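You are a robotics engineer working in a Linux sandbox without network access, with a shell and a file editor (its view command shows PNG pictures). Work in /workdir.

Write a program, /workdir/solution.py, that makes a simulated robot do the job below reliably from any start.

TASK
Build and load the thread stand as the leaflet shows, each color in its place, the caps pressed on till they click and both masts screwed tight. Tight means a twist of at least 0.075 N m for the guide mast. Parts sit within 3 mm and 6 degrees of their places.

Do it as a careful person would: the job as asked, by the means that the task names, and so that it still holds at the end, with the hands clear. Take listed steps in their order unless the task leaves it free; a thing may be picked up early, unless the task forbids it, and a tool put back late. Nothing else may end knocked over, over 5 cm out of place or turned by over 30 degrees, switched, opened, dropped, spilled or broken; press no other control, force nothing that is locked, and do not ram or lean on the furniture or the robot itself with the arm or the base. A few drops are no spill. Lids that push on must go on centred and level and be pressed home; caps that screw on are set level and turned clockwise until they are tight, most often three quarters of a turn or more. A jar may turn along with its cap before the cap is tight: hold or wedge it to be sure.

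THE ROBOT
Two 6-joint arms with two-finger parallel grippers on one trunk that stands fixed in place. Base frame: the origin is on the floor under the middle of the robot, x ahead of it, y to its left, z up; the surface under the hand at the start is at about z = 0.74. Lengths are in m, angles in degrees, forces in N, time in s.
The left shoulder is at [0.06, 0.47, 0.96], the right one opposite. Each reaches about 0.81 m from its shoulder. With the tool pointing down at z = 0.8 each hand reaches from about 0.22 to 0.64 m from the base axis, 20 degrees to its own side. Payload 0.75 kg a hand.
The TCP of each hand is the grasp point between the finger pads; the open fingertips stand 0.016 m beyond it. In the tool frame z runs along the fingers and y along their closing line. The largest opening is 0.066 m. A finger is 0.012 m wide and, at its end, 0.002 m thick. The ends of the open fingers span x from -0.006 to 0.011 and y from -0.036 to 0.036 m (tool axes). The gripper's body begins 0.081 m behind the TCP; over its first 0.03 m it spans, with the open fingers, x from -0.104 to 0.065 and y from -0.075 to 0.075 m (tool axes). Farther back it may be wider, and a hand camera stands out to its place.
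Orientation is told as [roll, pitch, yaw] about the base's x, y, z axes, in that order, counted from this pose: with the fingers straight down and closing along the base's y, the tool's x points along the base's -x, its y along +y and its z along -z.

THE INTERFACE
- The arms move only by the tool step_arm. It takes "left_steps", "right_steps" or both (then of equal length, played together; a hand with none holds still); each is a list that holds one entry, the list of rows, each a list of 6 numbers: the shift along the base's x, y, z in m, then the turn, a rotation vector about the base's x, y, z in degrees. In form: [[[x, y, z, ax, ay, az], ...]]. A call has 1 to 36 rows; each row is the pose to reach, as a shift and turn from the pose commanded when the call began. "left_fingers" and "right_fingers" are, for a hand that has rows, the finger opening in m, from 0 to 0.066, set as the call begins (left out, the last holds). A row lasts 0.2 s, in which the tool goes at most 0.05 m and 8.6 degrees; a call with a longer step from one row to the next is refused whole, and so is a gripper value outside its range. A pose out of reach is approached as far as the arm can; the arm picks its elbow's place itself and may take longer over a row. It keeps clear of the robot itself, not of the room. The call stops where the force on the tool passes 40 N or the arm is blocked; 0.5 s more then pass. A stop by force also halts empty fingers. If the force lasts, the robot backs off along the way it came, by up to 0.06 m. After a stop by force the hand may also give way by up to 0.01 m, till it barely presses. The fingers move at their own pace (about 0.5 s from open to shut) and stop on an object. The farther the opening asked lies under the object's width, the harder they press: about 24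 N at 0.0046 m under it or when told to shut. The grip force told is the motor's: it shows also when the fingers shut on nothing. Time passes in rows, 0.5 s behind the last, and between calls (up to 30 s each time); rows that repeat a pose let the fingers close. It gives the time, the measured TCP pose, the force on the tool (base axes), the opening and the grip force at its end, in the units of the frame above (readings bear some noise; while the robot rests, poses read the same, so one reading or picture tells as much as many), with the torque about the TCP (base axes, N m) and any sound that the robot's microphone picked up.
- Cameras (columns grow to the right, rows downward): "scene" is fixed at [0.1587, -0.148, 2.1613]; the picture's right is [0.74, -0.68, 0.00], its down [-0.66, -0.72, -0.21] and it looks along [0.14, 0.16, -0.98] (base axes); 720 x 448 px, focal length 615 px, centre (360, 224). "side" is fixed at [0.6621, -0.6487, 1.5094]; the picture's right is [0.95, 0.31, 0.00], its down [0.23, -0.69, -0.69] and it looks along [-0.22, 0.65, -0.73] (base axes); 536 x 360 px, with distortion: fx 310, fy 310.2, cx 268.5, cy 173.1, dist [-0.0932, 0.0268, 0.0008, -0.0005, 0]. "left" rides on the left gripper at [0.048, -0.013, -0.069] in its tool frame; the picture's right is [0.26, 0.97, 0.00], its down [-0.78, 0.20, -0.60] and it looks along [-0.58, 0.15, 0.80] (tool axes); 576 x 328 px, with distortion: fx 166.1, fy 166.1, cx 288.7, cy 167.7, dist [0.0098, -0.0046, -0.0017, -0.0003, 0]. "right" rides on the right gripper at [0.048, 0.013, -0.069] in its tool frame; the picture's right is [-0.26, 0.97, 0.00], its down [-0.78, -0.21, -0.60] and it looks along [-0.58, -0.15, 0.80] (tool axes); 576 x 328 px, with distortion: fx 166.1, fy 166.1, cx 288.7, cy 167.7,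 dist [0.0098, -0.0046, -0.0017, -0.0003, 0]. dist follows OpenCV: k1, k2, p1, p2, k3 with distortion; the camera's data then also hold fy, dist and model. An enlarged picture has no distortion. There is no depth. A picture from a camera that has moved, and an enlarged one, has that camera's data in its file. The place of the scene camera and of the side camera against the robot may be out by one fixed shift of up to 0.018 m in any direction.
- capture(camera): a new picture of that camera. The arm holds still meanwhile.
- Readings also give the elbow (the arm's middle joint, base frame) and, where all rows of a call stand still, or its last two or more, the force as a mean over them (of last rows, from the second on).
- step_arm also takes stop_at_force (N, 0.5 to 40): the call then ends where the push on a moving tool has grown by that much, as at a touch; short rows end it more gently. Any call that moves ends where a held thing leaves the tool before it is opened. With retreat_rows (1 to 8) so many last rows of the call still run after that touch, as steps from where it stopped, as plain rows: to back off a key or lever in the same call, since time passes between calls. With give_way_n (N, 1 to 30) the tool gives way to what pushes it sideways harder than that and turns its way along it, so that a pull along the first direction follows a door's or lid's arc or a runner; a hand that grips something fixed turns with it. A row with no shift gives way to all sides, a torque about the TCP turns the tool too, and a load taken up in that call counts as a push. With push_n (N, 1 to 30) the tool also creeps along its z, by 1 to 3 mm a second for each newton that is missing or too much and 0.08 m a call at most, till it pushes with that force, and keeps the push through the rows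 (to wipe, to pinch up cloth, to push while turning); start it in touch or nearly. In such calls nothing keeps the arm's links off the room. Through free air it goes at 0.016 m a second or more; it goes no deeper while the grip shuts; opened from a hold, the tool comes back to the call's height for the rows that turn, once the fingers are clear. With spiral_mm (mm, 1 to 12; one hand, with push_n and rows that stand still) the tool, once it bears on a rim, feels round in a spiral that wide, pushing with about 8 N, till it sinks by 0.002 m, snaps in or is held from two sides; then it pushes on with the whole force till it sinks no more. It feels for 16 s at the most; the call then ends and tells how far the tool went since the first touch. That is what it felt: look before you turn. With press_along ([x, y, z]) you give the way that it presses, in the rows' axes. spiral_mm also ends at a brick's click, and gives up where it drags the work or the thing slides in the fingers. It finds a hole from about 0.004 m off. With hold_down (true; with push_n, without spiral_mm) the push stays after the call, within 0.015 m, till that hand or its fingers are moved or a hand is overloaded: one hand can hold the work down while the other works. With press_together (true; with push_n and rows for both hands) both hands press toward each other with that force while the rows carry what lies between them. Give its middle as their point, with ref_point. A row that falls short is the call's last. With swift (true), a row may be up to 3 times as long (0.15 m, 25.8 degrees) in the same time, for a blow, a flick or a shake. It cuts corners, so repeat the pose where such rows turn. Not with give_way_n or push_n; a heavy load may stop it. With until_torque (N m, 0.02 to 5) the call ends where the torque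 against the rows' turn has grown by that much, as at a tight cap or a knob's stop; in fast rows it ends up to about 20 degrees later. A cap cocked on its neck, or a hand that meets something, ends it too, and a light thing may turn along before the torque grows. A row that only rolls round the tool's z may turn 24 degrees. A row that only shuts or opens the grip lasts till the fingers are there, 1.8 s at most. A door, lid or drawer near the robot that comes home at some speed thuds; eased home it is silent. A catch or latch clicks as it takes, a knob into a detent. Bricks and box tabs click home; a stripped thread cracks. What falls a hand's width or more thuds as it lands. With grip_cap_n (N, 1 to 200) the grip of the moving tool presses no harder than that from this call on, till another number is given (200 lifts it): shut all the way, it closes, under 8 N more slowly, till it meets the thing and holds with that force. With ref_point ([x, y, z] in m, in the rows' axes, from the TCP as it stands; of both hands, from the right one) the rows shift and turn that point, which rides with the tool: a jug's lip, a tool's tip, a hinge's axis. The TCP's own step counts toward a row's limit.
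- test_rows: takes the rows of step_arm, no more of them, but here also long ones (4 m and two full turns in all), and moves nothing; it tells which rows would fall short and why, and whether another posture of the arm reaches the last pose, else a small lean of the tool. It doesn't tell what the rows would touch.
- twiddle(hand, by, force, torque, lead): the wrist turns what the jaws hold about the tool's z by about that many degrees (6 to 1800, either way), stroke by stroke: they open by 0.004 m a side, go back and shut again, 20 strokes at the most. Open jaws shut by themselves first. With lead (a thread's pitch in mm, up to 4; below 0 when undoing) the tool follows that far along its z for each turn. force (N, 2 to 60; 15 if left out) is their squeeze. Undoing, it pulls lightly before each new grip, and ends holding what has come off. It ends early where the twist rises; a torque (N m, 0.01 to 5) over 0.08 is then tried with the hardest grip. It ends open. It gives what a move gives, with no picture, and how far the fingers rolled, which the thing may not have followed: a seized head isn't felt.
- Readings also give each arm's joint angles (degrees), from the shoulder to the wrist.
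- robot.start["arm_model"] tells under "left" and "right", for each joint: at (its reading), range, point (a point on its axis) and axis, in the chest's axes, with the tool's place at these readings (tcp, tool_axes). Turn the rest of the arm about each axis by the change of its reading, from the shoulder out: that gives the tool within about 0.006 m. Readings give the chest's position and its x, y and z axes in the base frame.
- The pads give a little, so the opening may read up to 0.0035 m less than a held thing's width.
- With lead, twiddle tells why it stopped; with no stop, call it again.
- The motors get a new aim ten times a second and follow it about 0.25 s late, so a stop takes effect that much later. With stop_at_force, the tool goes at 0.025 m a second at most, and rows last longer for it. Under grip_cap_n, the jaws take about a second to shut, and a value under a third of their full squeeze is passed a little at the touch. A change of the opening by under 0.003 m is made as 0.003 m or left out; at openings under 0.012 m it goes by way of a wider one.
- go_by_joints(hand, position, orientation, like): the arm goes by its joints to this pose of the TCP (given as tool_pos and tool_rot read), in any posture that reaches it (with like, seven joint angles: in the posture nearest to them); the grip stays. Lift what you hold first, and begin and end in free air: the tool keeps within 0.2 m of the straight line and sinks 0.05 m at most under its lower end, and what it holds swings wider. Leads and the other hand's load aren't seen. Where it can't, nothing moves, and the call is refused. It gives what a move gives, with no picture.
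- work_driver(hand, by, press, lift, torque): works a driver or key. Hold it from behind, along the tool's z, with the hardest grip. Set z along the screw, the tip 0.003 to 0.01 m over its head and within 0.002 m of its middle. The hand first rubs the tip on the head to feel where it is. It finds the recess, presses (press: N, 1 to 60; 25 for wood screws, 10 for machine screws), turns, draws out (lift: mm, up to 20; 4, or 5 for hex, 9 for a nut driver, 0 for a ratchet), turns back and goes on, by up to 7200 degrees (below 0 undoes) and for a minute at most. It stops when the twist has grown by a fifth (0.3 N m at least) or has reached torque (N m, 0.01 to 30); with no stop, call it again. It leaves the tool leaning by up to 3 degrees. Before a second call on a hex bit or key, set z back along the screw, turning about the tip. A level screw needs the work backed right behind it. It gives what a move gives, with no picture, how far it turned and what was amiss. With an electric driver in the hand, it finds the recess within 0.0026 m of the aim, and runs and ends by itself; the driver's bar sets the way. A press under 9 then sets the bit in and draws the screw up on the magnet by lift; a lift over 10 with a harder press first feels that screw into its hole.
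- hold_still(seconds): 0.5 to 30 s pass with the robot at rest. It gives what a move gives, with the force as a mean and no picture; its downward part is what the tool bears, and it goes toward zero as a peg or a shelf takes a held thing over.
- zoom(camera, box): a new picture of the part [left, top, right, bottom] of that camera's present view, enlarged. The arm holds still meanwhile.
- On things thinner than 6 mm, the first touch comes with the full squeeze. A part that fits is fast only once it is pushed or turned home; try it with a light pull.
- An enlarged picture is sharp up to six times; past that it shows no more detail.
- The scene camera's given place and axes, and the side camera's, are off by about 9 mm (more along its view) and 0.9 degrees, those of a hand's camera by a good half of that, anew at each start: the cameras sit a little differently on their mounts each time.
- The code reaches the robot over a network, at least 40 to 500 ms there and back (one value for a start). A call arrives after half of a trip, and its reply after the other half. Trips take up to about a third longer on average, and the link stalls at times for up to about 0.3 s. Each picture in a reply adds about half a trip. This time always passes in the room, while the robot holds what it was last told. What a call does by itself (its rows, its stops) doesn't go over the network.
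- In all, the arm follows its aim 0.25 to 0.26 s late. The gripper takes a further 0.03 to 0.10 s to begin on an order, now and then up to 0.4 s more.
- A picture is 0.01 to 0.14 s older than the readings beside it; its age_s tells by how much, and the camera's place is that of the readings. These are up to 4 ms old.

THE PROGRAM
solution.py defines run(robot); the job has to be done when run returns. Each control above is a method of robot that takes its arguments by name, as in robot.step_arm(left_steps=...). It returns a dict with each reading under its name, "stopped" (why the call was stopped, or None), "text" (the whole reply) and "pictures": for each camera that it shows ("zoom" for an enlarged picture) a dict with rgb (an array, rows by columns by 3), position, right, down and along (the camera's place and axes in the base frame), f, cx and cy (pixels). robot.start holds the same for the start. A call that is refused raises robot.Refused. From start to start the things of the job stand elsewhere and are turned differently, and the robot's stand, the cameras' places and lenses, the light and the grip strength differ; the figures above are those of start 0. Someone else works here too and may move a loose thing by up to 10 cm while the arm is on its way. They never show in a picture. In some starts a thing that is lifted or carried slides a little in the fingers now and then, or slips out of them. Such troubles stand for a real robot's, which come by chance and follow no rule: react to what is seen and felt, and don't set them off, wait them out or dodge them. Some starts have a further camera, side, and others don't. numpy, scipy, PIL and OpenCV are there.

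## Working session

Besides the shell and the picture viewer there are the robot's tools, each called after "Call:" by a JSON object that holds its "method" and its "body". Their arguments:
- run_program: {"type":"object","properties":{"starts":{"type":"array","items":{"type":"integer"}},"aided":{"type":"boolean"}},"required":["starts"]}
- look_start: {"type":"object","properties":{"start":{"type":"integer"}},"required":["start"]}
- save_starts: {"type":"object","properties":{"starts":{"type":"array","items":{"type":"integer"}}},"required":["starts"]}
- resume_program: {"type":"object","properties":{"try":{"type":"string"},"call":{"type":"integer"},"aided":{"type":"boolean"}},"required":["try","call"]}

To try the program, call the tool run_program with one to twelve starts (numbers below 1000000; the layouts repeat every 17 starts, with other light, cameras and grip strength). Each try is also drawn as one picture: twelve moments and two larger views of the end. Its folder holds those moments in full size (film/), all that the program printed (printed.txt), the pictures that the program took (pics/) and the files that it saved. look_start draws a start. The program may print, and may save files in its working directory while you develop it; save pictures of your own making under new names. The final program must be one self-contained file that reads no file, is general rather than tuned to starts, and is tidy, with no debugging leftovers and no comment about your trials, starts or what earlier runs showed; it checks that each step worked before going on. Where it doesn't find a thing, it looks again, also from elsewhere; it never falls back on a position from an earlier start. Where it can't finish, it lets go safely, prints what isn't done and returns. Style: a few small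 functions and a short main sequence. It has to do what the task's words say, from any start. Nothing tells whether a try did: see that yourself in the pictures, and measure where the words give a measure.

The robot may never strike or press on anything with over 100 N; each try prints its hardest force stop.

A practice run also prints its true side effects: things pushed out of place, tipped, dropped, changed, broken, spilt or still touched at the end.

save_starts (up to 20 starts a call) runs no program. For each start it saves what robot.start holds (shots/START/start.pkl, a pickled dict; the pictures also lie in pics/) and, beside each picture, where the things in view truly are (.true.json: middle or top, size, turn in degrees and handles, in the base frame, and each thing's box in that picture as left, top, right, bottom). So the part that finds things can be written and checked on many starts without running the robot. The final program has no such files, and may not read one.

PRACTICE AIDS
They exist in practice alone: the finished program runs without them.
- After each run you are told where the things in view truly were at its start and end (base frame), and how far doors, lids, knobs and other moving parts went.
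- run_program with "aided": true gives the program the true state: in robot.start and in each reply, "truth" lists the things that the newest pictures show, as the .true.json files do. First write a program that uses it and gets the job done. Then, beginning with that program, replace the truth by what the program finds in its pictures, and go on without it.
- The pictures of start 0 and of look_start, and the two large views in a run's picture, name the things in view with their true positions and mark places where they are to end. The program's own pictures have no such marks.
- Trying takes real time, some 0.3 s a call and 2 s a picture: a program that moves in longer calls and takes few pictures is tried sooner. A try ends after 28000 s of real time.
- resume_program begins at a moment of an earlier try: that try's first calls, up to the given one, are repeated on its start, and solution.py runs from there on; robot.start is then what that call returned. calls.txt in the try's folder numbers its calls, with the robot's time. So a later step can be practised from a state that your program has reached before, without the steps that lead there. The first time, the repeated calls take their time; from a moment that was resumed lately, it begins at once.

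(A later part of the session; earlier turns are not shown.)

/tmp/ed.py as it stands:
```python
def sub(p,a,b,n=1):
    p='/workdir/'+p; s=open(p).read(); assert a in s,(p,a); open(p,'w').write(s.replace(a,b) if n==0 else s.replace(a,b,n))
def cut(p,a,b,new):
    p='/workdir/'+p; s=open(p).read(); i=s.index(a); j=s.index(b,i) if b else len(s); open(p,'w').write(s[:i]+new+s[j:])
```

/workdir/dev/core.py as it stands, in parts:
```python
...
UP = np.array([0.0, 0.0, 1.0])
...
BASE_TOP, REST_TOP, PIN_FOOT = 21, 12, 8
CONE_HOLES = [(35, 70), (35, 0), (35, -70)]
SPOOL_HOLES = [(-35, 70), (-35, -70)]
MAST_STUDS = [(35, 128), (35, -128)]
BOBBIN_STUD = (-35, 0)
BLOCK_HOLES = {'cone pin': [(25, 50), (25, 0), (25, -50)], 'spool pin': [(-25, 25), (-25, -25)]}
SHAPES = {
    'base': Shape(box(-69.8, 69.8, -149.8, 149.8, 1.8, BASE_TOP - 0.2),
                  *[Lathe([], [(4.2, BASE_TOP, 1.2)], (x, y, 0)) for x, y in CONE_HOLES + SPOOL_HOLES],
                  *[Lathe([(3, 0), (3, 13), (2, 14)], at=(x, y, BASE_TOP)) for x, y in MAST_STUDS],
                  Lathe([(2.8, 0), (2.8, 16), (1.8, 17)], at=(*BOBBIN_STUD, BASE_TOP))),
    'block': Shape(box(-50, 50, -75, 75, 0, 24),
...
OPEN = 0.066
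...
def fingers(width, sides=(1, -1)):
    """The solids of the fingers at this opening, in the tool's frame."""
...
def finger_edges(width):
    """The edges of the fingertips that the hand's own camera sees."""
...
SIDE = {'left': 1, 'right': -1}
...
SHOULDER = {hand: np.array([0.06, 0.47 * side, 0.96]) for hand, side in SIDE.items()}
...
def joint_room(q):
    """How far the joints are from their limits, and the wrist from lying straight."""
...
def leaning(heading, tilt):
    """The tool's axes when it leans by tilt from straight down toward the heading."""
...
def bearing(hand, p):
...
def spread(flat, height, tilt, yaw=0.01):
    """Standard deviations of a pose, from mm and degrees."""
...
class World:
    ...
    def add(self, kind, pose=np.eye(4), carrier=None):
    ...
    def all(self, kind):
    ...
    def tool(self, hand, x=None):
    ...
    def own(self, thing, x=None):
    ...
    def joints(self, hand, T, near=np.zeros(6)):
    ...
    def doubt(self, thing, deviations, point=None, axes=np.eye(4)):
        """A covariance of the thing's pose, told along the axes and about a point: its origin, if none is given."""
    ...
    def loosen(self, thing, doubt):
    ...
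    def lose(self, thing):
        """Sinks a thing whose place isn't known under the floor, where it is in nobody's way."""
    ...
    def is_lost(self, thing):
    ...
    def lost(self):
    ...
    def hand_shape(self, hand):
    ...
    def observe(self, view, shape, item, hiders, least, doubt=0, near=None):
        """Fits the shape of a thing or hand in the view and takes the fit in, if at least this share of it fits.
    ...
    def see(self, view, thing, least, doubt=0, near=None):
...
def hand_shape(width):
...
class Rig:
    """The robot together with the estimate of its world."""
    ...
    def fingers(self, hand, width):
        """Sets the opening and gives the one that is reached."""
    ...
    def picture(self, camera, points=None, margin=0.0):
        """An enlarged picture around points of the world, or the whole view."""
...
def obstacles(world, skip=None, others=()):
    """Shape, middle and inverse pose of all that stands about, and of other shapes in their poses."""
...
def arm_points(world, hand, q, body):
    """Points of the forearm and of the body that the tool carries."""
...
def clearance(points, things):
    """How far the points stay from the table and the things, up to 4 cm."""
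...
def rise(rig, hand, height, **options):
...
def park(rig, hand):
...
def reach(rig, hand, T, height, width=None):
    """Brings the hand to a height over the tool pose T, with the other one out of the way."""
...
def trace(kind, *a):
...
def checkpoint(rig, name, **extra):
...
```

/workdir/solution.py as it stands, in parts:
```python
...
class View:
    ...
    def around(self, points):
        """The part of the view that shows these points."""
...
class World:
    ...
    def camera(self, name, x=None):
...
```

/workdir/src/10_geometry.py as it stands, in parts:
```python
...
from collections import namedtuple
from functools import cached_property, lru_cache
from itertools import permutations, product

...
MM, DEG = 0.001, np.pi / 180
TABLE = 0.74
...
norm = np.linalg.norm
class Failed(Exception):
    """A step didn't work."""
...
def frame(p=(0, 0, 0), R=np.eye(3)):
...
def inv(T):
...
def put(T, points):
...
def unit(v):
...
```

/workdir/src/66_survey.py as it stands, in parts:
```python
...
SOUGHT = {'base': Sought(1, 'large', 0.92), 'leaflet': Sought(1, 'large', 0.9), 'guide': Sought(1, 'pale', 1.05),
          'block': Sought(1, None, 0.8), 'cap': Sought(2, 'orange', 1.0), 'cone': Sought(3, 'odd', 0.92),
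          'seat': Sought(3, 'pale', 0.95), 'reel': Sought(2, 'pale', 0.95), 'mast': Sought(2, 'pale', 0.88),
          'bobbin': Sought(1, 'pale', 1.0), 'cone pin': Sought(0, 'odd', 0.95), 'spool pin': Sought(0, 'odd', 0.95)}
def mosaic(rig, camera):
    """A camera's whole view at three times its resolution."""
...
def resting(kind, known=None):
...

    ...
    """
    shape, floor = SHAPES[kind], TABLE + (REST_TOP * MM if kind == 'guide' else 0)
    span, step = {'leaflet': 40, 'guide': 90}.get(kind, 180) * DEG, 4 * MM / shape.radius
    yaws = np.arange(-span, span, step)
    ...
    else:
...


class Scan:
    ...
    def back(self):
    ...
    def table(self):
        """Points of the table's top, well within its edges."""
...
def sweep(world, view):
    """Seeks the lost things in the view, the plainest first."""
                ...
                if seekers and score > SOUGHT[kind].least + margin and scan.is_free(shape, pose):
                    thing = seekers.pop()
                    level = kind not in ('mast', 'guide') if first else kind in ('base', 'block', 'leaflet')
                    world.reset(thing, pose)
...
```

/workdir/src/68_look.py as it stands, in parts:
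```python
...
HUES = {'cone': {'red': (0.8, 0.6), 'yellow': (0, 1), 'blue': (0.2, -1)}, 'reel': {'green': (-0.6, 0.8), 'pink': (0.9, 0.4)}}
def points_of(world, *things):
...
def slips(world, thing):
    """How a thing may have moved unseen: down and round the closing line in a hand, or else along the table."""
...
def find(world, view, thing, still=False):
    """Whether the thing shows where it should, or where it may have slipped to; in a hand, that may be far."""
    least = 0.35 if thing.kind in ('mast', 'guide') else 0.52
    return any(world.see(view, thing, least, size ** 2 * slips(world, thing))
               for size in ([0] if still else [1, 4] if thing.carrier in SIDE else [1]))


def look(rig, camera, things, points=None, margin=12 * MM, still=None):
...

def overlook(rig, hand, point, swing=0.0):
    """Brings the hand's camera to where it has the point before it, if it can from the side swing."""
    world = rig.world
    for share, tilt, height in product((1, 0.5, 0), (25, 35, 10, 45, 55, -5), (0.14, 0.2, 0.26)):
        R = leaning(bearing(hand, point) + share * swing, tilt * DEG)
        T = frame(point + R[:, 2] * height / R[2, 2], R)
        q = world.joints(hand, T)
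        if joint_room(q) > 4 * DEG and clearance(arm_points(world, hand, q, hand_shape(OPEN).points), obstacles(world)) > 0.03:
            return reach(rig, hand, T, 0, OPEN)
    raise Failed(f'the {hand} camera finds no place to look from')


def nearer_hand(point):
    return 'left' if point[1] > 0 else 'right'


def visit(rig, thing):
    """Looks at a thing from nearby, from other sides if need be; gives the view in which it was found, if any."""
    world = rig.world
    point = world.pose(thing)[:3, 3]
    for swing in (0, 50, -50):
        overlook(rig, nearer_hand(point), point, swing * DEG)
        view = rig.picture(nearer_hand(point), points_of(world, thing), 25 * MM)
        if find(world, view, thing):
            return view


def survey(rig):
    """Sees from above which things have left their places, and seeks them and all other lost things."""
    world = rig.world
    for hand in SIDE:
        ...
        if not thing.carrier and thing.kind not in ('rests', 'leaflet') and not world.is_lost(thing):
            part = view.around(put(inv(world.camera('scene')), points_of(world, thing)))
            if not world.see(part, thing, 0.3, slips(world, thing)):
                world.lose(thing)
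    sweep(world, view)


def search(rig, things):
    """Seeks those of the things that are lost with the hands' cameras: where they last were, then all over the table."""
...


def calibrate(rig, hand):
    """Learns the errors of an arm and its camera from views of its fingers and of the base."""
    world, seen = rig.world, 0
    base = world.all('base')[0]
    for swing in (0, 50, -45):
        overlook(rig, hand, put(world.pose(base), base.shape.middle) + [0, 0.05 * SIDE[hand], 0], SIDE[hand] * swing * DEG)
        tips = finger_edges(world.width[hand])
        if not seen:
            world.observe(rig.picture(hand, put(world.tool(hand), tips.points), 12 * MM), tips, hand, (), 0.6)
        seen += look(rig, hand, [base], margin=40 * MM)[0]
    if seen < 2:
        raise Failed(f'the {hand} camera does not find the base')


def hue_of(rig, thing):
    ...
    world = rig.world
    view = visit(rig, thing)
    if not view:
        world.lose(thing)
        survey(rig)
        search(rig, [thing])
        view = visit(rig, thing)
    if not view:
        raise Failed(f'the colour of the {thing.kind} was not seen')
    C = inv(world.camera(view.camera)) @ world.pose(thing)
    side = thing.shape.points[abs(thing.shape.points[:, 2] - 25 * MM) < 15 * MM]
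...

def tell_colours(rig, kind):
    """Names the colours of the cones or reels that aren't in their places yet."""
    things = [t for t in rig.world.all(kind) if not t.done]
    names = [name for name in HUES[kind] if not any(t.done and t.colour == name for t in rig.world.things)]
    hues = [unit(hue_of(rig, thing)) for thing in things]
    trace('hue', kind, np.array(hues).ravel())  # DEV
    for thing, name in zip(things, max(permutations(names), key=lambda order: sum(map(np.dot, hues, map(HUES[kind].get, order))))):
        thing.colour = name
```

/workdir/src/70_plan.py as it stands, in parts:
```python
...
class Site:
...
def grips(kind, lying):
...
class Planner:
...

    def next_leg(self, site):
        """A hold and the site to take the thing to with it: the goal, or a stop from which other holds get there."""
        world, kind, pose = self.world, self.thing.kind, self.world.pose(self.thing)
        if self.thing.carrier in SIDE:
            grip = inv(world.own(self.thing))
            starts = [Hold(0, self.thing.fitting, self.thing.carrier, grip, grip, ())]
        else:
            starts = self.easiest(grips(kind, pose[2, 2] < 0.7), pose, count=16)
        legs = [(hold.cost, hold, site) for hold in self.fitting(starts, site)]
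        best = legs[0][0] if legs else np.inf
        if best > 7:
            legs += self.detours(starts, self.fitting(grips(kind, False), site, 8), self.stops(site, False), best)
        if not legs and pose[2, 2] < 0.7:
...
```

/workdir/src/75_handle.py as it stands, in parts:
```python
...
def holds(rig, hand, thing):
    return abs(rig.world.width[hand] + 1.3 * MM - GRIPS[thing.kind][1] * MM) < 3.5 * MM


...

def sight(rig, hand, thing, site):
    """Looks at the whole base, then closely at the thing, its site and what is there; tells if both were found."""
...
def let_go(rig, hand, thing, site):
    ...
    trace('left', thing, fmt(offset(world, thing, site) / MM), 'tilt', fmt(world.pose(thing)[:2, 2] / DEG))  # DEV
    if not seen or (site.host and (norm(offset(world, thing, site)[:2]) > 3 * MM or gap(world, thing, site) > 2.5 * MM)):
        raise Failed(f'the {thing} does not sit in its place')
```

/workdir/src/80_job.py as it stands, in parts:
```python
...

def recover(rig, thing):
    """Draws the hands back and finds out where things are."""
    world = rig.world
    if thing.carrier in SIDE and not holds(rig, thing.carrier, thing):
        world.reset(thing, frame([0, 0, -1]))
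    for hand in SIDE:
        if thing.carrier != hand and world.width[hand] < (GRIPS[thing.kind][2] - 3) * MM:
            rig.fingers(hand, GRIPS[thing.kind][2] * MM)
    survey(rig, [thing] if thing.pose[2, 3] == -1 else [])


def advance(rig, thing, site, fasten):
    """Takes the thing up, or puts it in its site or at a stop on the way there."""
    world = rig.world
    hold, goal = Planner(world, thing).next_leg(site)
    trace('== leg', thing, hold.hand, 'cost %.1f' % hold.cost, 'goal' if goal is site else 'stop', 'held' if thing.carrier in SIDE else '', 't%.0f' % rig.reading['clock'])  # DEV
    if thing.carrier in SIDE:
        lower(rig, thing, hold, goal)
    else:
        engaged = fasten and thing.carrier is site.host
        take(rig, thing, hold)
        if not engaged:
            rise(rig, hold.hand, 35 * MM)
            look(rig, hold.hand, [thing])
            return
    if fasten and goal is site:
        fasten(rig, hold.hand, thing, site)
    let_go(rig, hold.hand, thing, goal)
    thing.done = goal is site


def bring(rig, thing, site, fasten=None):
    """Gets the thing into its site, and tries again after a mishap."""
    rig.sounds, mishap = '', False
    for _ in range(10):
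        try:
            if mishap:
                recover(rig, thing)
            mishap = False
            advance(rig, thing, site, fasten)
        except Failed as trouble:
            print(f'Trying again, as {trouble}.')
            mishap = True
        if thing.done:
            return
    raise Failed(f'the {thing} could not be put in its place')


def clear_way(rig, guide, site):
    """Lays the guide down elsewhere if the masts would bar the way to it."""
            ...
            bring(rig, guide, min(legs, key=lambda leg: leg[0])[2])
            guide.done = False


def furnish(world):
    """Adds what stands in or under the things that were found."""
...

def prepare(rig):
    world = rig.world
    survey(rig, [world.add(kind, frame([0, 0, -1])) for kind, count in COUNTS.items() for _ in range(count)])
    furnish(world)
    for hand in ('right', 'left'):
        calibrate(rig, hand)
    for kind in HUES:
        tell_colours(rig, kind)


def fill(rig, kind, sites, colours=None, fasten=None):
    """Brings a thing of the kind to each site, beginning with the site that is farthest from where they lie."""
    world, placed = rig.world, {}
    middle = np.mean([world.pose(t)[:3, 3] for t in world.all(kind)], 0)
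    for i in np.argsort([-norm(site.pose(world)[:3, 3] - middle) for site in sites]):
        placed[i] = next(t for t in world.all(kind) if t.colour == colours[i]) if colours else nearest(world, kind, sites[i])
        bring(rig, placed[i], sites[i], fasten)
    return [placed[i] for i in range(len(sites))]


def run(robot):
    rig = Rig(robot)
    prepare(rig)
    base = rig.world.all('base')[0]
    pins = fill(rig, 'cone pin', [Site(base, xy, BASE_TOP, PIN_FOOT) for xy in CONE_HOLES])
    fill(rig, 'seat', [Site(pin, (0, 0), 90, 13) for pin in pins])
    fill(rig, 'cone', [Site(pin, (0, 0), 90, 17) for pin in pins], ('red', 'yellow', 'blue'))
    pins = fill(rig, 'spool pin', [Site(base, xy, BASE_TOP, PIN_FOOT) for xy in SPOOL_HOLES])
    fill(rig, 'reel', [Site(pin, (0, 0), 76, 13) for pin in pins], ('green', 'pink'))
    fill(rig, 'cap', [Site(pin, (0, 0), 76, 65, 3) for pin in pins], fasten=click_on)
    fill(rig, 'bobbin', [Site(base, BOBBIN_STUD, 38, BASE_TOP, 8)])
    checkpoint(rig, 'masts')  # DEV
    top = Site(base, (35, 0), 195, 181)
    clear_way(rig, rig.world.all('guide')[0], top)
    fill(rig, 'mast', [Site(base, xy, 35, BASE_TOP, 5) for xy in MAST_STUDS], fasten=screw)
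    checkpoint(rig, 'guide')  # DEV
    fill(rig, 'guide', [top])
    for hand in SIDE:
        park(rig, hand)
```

View /tmp/m.png

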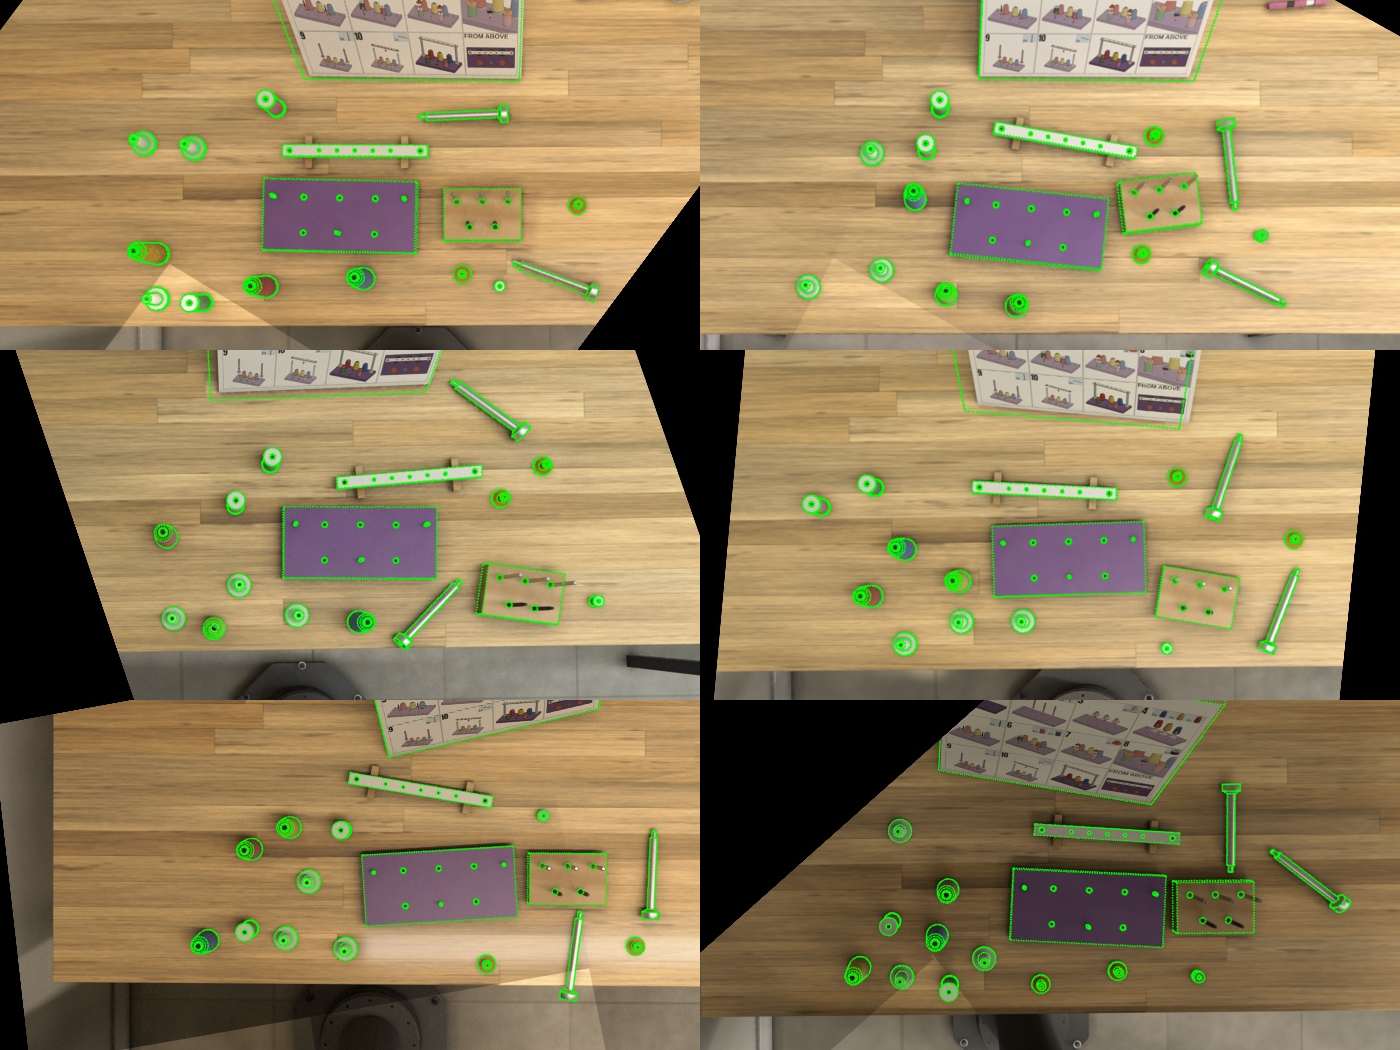

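```bash
cd /workdir; python - <<'E'
exec(open('/tmp/ed.py').read())
sub('src/66_survey.py',"""                    thing = seekers.pop()
""","""                    thing = min(seekers, key=lambda t: norm((t.pose - pose)[:2, 3]))
                    seekers.remove(thing)
""")
sub('src/66_survey.py',"""    shape, floor = SHAPES[kind], TABLE + (REST_TOP * MM if kind == 'guide' else 0)
""","""    shape, floor = SHAPES[kind], TABLE + (kind == 'guide') * REST_TOP * MM / (1 if known is None else 2)
""")
sub('src/68_look.py',"""    \"\"\"Whether the thing shows where it should, or where it may have slipped to; in a hand, that may be far.\"\"\"
    least = 0.35 if thing.kind in ('mast', 'guide') else 0.52
    return any(world.see(view, thing, least, size ** 2 * slips(world, thing))
               for size in ([0] if still else [1, 4] if thing.carrier in SIDE else [1]))
""","""    \"\"\"Whether the thing shows where it should, or where it may have slipped to.\"\"\"
    least = 0.35 if thing.kind in ('mast', 'guide') else 0.52
    sizes = [0] if still else [1, 4] if thing.carrier in SIDE else [1] if thing.carrier else [1, 2.5]
    return any(world.see(view, thing, least, size ** 2 * slips(world, thing)) for size in sizes)
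""")
sub('src/68_look.py',"""def calibrate(rig, hand):
    \"\"\"Learns the errors of an arm and its camera from views of its fingers and of the base.\"\"\"
    world, seen = rig.world, 0
    base = world.all('base')[0]
    for swing in (0, 50, -45):
        overlook(rig, hand, put(world.pose(base), base.shape.middle) + [0, 0.05 * SIDE[hand], 0], SIDE[hand] * swing * DEG)
        tips = finger_edges(world.width[hand])
        if not seen:
            world.observe(rig.picture(hand, put(world.tool(hand), tips.points), 12 * MM), tips, hand, (), 0.6)
        seen += look(rig, hand, [base], margin=40 * MM)[0]
    if seen < 2:
        raise Failed(f'the {hand} camera does not find the base')
""","""def locate(rig, thing):
    \"\"\"Finds out anew where things are, and gives a view of this one from nearby.\"\"\"
    world = rig.world
    survey(rig)
    for _ in range(3):
        search(rig, [*world.all('base'), thing.carrier if isinstance(thing.carrier, Thing) else thing])
        view = visit(rig, thing)
        if view:
            return view
        world.lose(thing)
    raise Failed(f'the {thing} was not found')


def calibrate(rig, hand):
    \"\"\"Learns the errors of an arm and its camera from views of its fingers and of the base.\"\"\"
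    world, tips_seen, views = rig.world, False, 0
    base = world.all('base')[0]
    for swing in (0, 50, -45, 20, -20, 60):
        overlook(rig, hand, put(world.pose(base), base.shape.middle) + [0, 0.05 * SIDE[hand], 0], SIDE[hand] * swing * DEG)
        tips = finger_edges(world.width[hand])
        tips_seen = tips_seen or world.observe(rig.picture(hand, put(world.tool(hand), tips.points), 12 * MM), tips, hand, (), 0.6)
        if look(rig, hand, [base], margin=40 * MM)[0]:
            views += 1
        else:
            survey(rig)
            search(rig, [base])
        if tips_seen and views >= 3:
            return
    raise Failed(f'the {hand} camera does not find its fingers or the base')
""")
sub('src/68_look.py',"""    view = visit(rig, thing)
    if not view:
        world.lose(thing)
        survey(rig)
        search(rig, [thing])
        view = visit(rig, thing)
    if not view:
        raise Failed(f'the colour of the {thing.kind} was not seen')
""","""    view = visit(rig, thing) or locate(rig, thing)
""")
cut('src/68_look.py',"def tell_colours",None,'''def tell_colours(rig, kind):
    """Gives the cones or reels the names of their colours."""
    things = rig.world.all(kind)
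    hues = [unit(hue_of(rig, thing)) for thing in things]
    trace('hue', kind, np.array(hues).ravel())  # DEV
    names = max(permutations(HUES[kind]), key=lambda order: sum(map(np.dot, hues, map(HUES[kind].get, order))))
    for thing, name in zip(things, names):
        thing.colour = name
''')
sub('src/75_handle.py',"""    return abs(rig.world.width[hand] + 1.3 * MM - GRIPS[thing.kind][1] * MM) < 3.5 * MM
""","""    return 0.6 < (rig.world.width[hand] / MM + 1.3) / GRIPS[thing.kind][1] < 1.35
""")
sub('src/75_handle.py',"""def sight(rig""","""def sits(world, thing, site):
    return thing.carrier is site.host and norm(offset(world, thing, site)[:2]) < 3 * MM and gap(world, thing, site) < 2.5 * MM


def sight(rig""")
sub('src/75_handle.py',"""    if not seen or (site.host and (norm(offset(world, thing, site)[:2]) > 3 * MM or gap(world, thing, site) > 2.5 * MM)):
""","""    if not seen or (site.host and not sits(world, thing, site)):
""")
sub('src/70_plan.py',"""    def next_leg(self, site):
        \"\"\"A hold and the site to take the thing to with it: the goal, or a stop from which other holds get there.\"\"\"
        world, kind, pose = self.world, self.thing.kind, self.world.pose(self.thing)
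        if self.thing.carrier in SIDE:
            grip = inv(world.own(self.thing))
            starts = [Hold(0, self.thing.fitting, self.thing.carrier, grip, grip, ())]
        else:
            starts = self.easiest(grips(kind, pose[2, 2] < 0.7), pose, count=16)
        legs = [(hold.cost, hold, site) for hold in self.fitting(starts, site)]
        best = legs[0][0] if legs else np.inf
        if best > 7:
""","""    def starts(self):
        \"\"\"The hold in which the thing is, or the best ones to take it with.\"\"\"
        thing, pose, grip = self.thing, self.world.pose(self.thing), inv(self.world.own(self.thing))
        if thing.carrier in SIDE:
            return [Hold(0, thing.fitting, thing.carrier, grip, grip, ())]
        return self.easiest(grips(thing.kind, pose[2, 2] < 0.7), pose, count=16)

    def next_leg(self, site, direct=False):
        \"\"\"A hold and the site to take the thing to with it: the goal, or a stop from which other holds get there.\"\"\"
        kind, pose, starts = self.thing.kind, self.world.pose(self.thing), self.starts()
        legs = [(hold.cost, hold, site) for hold in self.fitting(starts, site)]
        best = legs[0][0] if legs else np.inf
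        if best > 7 and not direct:
""")
cut('src/80_job.py',"def recover","def bring",'''def recover(rig, thing):
    """Draws the hands back and finds out where things are."""
    world = rig.world
    if thing.carrier in SIDE and rig.fingers(thing.carrier, 0) < 3 * MM:
        world.lose(thing)
    for hand in SIDE:
        if thing.carrier != hand and world.width[hand] < (GRIPS[thing.kind][2] - 3) * MM:
            rig.fingers(hand, GRIPS[thing.kind][2] * MM)
    if thing.carrier in SIDE:
        survey(rig)
        search(rig, world.all('base'))
    else:
        locate(rig, thing)


def advance(rig, thing, site, fasten):
    """Takes the thing up, or puts it in its site or at a stop on the way there. Tells whether it is done."""
    world = rig.world
    if site.host and sits(world, thing, site) and not fasten:
        return True
    engaged = fasten and thing.carrier is site.host and norm(offset(world, thing, site)[:2]) < 3 * MM
    hold, goal = Planner(world, thing).next_leg(site, engaged)
    trace('== leg', thing, hold.hand, 'cost %.1f' % hold.cost, 'goal' if goal is site else 'stop', 'held' if thing.carrier in SIDE else '', 't%.0f' % rig.reading['clock'])  # DEV
    if thing.carrier in SIDE:
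        lower(rig, thing, hold, goal)
    else:
        take(rig, thing, hold)
        if not engaged:
            rise(rig, hold.hand, 35 * MM)
            look(rig, hold.hand, [thing])
            return False
    if fasten and goal is site:
        fasten(rig, hold.hand, thing, site)
    let_go(rig, hold.hand, thing, goal)
    return goal is site


''')
cut('src/80_job.py',"def bring","def clear_way",'''def bring(rig, thing, site, fasten=None):
    """Gets the thing into its site, and tries again after a mishap."""
    rig.sounds, mishap = '', False
    for _ in range(16):
        try:
            if mishap:
                recover(rig, thing)
            mishap = False
            if advance(rig, thing, site, fasten):
                return
        except Failed as trouble:
            print(f'Trying again, as {trouble}.')
            mishap = True
    raise Failed(f'the {thing} could not be put in its place')


''')
sub('src/80_job.py',"""            guide.done = False
""","")
cut('src/80_job.py',"def furnish",None,'''def prepare(rig):
    """Finds all things, learns the arms' errors and tells the colours."""
    world = rig.world
    for kind, sought in SOUGHT.items():
        for _ in range(sought.count):
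            world.add(kind, frame([0.5, 0, -9]))
    survey(rig)
    search(rig, world.all('base'))
    for hand in ('right', 'left'):
        calibrate(rig, hand)
    search(rig, [t for t in world.things if t.kind != 'leaflet'])
    world.add('rests', world.pose(world.all('guide')[0]))
    for kind, holes in BLOCK_HOLES.items():
        for xy in holes:
            pin = world.add(kind, frame(np.r_[xy, 6] * MM), world.all('block')[0])
            world.loosen(pin, world.doubt(pin, spread(1, 0.5, 2)))
    for kind in HUES:
        tell_colours(rig, kind)


def fill(rig, kind, sites, colours=None, fasten=None):
    """Brings a thing of the kind to each site, beginning with the site that is farthest from where they lie."""
    world, placed = rig.world, {}
    middle = np.mean([world.pose(t)[:2, 3] for t in world.all(kind)], 0)
    for i in np.argsort([-norm(site.pose(world)[:2, 3] - middle) for site in sites]):
        choice = [t for t in world.all(kind) if not t.done and (not colours or t.colour == colours[i])]
        placed[i] = min(choice, key=lambda t: norm(offset(world, t, sites[i])))
        bring(rig, placed[i], sites[i], fasten)
        placed[i].done = True
    return [placed[i] for i in range(len(sites))]


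def build(rig):
    base = rig.world.all('base')[0]
    pins = fill(rig, 'cone pin', [Site(base, xy, BASE_TOP, PIN_FOOT) for xy in CONE_HOLES])
    fill(rig, 'seat', [Site(pin, (0, 0), 90, 13) for pin in pins])
    fill(rig, 'cone', [Site(pin, (0, 0), 90, 17) for pin in pins], ('red', 'yellow', 'blue'))
    pins = fill(rig, 'spool pin', [Site(base, xy, BASE_TOP, PIN_FOOT) for xy in SPOOL_HOLES])
    fill(rig, 'reel', [Site(pin, (0, 0), 76, 13) for pin in pins], ('green', 'pink'))
    fill(rig, 'cap', [Site(pin, (0, 0), 76, 65, 3) for pin in pins], fasten=click_on)
    fill(rig, 'bobbin', [Site(base, BOBBIN_STUD, 38, BASE_TOP, 8)])
    checkpoint(rig, 'masts')  # DEV
    top = Site(base, (35, 0), 195, 181)
    clear_way(rig, rig.world.all('guide')[0], top)
    fill(rig, 'mast', [Site(base, xy, 35, BASE_TOP, 5) for xy in MAST_STUDS], fasten=screw)
    checkpoint(rig, 'guide')  # DEV
    fill(rig, 'guide', [top])


def set_down(rig, thing):
    """Puts a held thing down at the nearest free stop."""
    planner, here = Planner(rig.world, thing), Site(None, rig.world.pose(thing)[:2, 3] / MM, 0, 0)
    for stop in chain(planner.stops(here, False), planner.stops(here, True)):
        for hold in planner.fitting(planner.starts(), stop):
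            lower(rig, thing, hold, stop)
            return let_go(rig, hold.hand, thing, stop)


def withdraw(rig):
    """Empties the hands and draws them back."""
    for thing in rig.world.things:
        if thing.carrier in SIDE:
            with suppress(Failed):
                set_down(rig, thing)
    for hand in SIDE:
        with suppress(Failed):
            park(rig, hand)


def run(robot):
    rig = Rig(robot)
    try:
        prepare(rig)
        build(rig)
    except Failed as trouble:
        undone = [str(t) for t in rig.world.things if t.kind in GRIPS and not t.done]
        print(f'Giving up, as {trouble}. Not in place: {", ".join(undone)}.')
    withdraw(rig)
''')
sub('src/10_geometry.py',"""from functools import""","""from contextlib import suppress
from functools import""")
sub('src/10_geometry.py',"from itertools import permutations, product","from itertools import chain, permutations, product")
E
grep -n "lose\b\|is_lost" src/*.py | head -30
```

```text
src/50_world.py:100:    def lose(self, thing):
src/50_world.py:104:    def is_lost(self, thing):
src/50_world.py:108:        return [t for t in self.things if not t.carrier and self.is_lost(t)]
src/66_survey.py:144:    over = not world.is_lost(base) and (abs(put(inv(world.pose(base)), middle + way)[:2]) < base.shape.half[:2]).all()
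src/66_survey.py:154:        if not world.is_lost(thing) and thing.kind != 'base':
src/68_look.py:71:        if not thing.carrier and thing.kind not in ('rests', 'leaflet') and not world.is_lost(thing):
src/68_look.py:74:                world.lose(thing)
src/68_look.py:81:    spots = [t.pose[:2, 3] for t in things if world.is_lost(t)] + [(x, y) for y in (-0.35, -0.1, 0.1, 0.35) for x in (0.4, 0.6)]
src/68_look.py:83:        if any(map(world.is_lost, things)):
src/68_look.py:86:    for thing in filter(world.is_lost, things):
src/68_look.py:99:        world.lose(thing)
src/80_job.py:9:        world.lose(thing)
```

```bash
cd /workdir; python - <<'E'
exec(open('/tmp/ed.py').read())
cut('src/68_look.py',"def overlook","def survey",'''def overlook(rig, hand, point, swing=0.0):
    """Brings the hand's camera to where it has the point before it, if it can from the side swing."""
    world = rig.world
    for share, tilt, height in product((1, 0.5, 0), (25, 35, 10, 45, 55, -5), (0.14, 0.2, 0.26)):
        R = leaning(bearing(hand, point) + share * swing, tilt * DEG)
        T = frame(point + R[:, 2] * height / R[2, 2], R)
        q = world.joints(hand, T)
        if joint_room(q) > 4 * DEG and clearance(arm_points(world, hand, q, hand_shape(OPEN).points), obstacles(world)) > 0.03:
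            return reach(rig, hand, T, 0, OPEN)
    raise Failed(f'the {hand} camera finds no place to look from')


def free_hand(world, point):
    """The empty hand that is nearest to the point."""
    return min(SIDE.keys() - {t.carrier for t in world.things}, key=lambda hand: norm(SHOULDER[hand] - point))


def visit(rig, thing):
    """Looks at a thing from nearby, from other sides if need be; gives the view in which it was found, if any."""
    world = rig.world
    point = put(world.pose(thing), thing.shape.middle) - thing.shape.half.min() * UP
    hand = free_hand(world, point)
    for swing in (0, 50, -50):
        overlook(rig, hand, point, swing * DEG)
        view = rig.picture(hand, points_of(world, thing), 25 * MM)
        if find(world, view, thing):
            return view


''')
cut('src/68_look.py',"def search","def calibrate",'''def search(rig, thing):
    """Seeks a lost thing with the hands' cameras: where it last was, then all over the table."""
    world = rig.world
    for spot in [thing.pose[:2, 3], *product((0.4, 0.6), (-0.35, -0.1, 0.1, 0.35))]:
        point = np.r_[spot, TABLE + 0.06]
        if world.is_lost(thing):
            with suppress(Failed):
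                overlook(rig, free_hand(world, point), point)
                sweep(world, mosaic(rig, free_hand(world, point)))
    if world.is_lost(thing):
        raise Failed(f'the {thing} was not found')


def locate(rig, thing):
    """Gives a view of the thing from nearby. If it doesn't show where it should, it is sought from above, then closely."""
    for attempt in range(4):
        search(rig, thing)
        view = visit(rig, thing)
        if view:
            return view
        rig.world.lose(thing)
        if attempt == 0:
            survey(rig)
    raise Failed(f'the {thing} was not found')


''')
sub('src/68_look.py',"""        else:
            survey(rig)
            search(rig, [base])
""","""        else:
            locate(rig, base)
""")
sub('src/68_look.py',"""    world = rig.world
    view = visit(rig, thing) or locate(rig, thing)
""","""    world, view = rig.world, locate(rig, thing)
""")
sub('src/80_job.py',"""    if thing.carrier in SIDE:
        survey(rig)
        search(rig, world.all('base'))
    else:
        locate(rig, thing)
""","""    survey(rig)
    locate(rig, thing.carrier if thing.carrier in world.all('block') else world.all('base')[0])
    if thing.carrier not in SIDE:
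        locate(rig, thing)
""")
sub('src/80_job.py',"""    search(rig, world.all('base'))
    for hand""","""    search(rig, world.all('base')[0])
    for hand""")
sub('src/80_job.py',"""    search(rig, [t for t in world.things if t.kind != 'leaflet'])
""","""    for thing in world.lost():
        if thing.kind != 'leaflet':
            locate(rig, thing)
""")
E
cat runs/033_start*/trace.txt | grep "see .* s " | awk '{k=$5; n[k]++; v[k]=v[k]" "$8} END{for(k in n) print k, n[k], v[k]}' | python -c "
import sys,numpy as np
for l in sys.stdin:
    a=l.split(); x=np.array(a[2:],float); print(a[0],a[1],np.round(np.percentile(x,[0,5,25,50,75,100]),2))"
```

```text
cap 85 [0.74 0.75 0.77 0.84 0.9  0.95]
guide 82 [0.52 0.73 0.88 0.95 0.97 0.99]
block 66 [0.58 0.58 0.65 0.71 0.76 0.89]
base 79 [0.67 0.7  0.73 0.82 0.9  0.94]
bobbin 59 [0.75 0.76 0.79 0.82 0.86 0.92]
seat 50 [0.15 0.77 0.86 0.9  0.93 0.95]
leaflet 76 [0.55 0.64 0.74 0.78 0.79 1.  ]
reel 63 [0.73 0.73 0.77 0.8  0.82 0.88]
mast 154 [0.   0.39 0.53 0.6  0.76 0.93]
cone 79 [0.1  0.6  0.73 0.76 0.81 0.85]
```

```bash
cd /workdir; python - <<'E'
exec(open('/tmp/ed.py').read())
sub('src/68_look.py',"""            part = view.around(put(inv(world.camera('scene')), points_of(world, thing)))
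            if not world.see(part, thing, 0.3, slips(world, thing)):
                world.lose(thing)
""","""            if not find(world, view.around(put(inv(world.camera('scene')), points_of(world, thing))), thing):
                world.lose(thing)
""")
E
python dev/build.py; python -m pyflakes solution.py 2>/dev/null | head
```

```text
1784 lines
```

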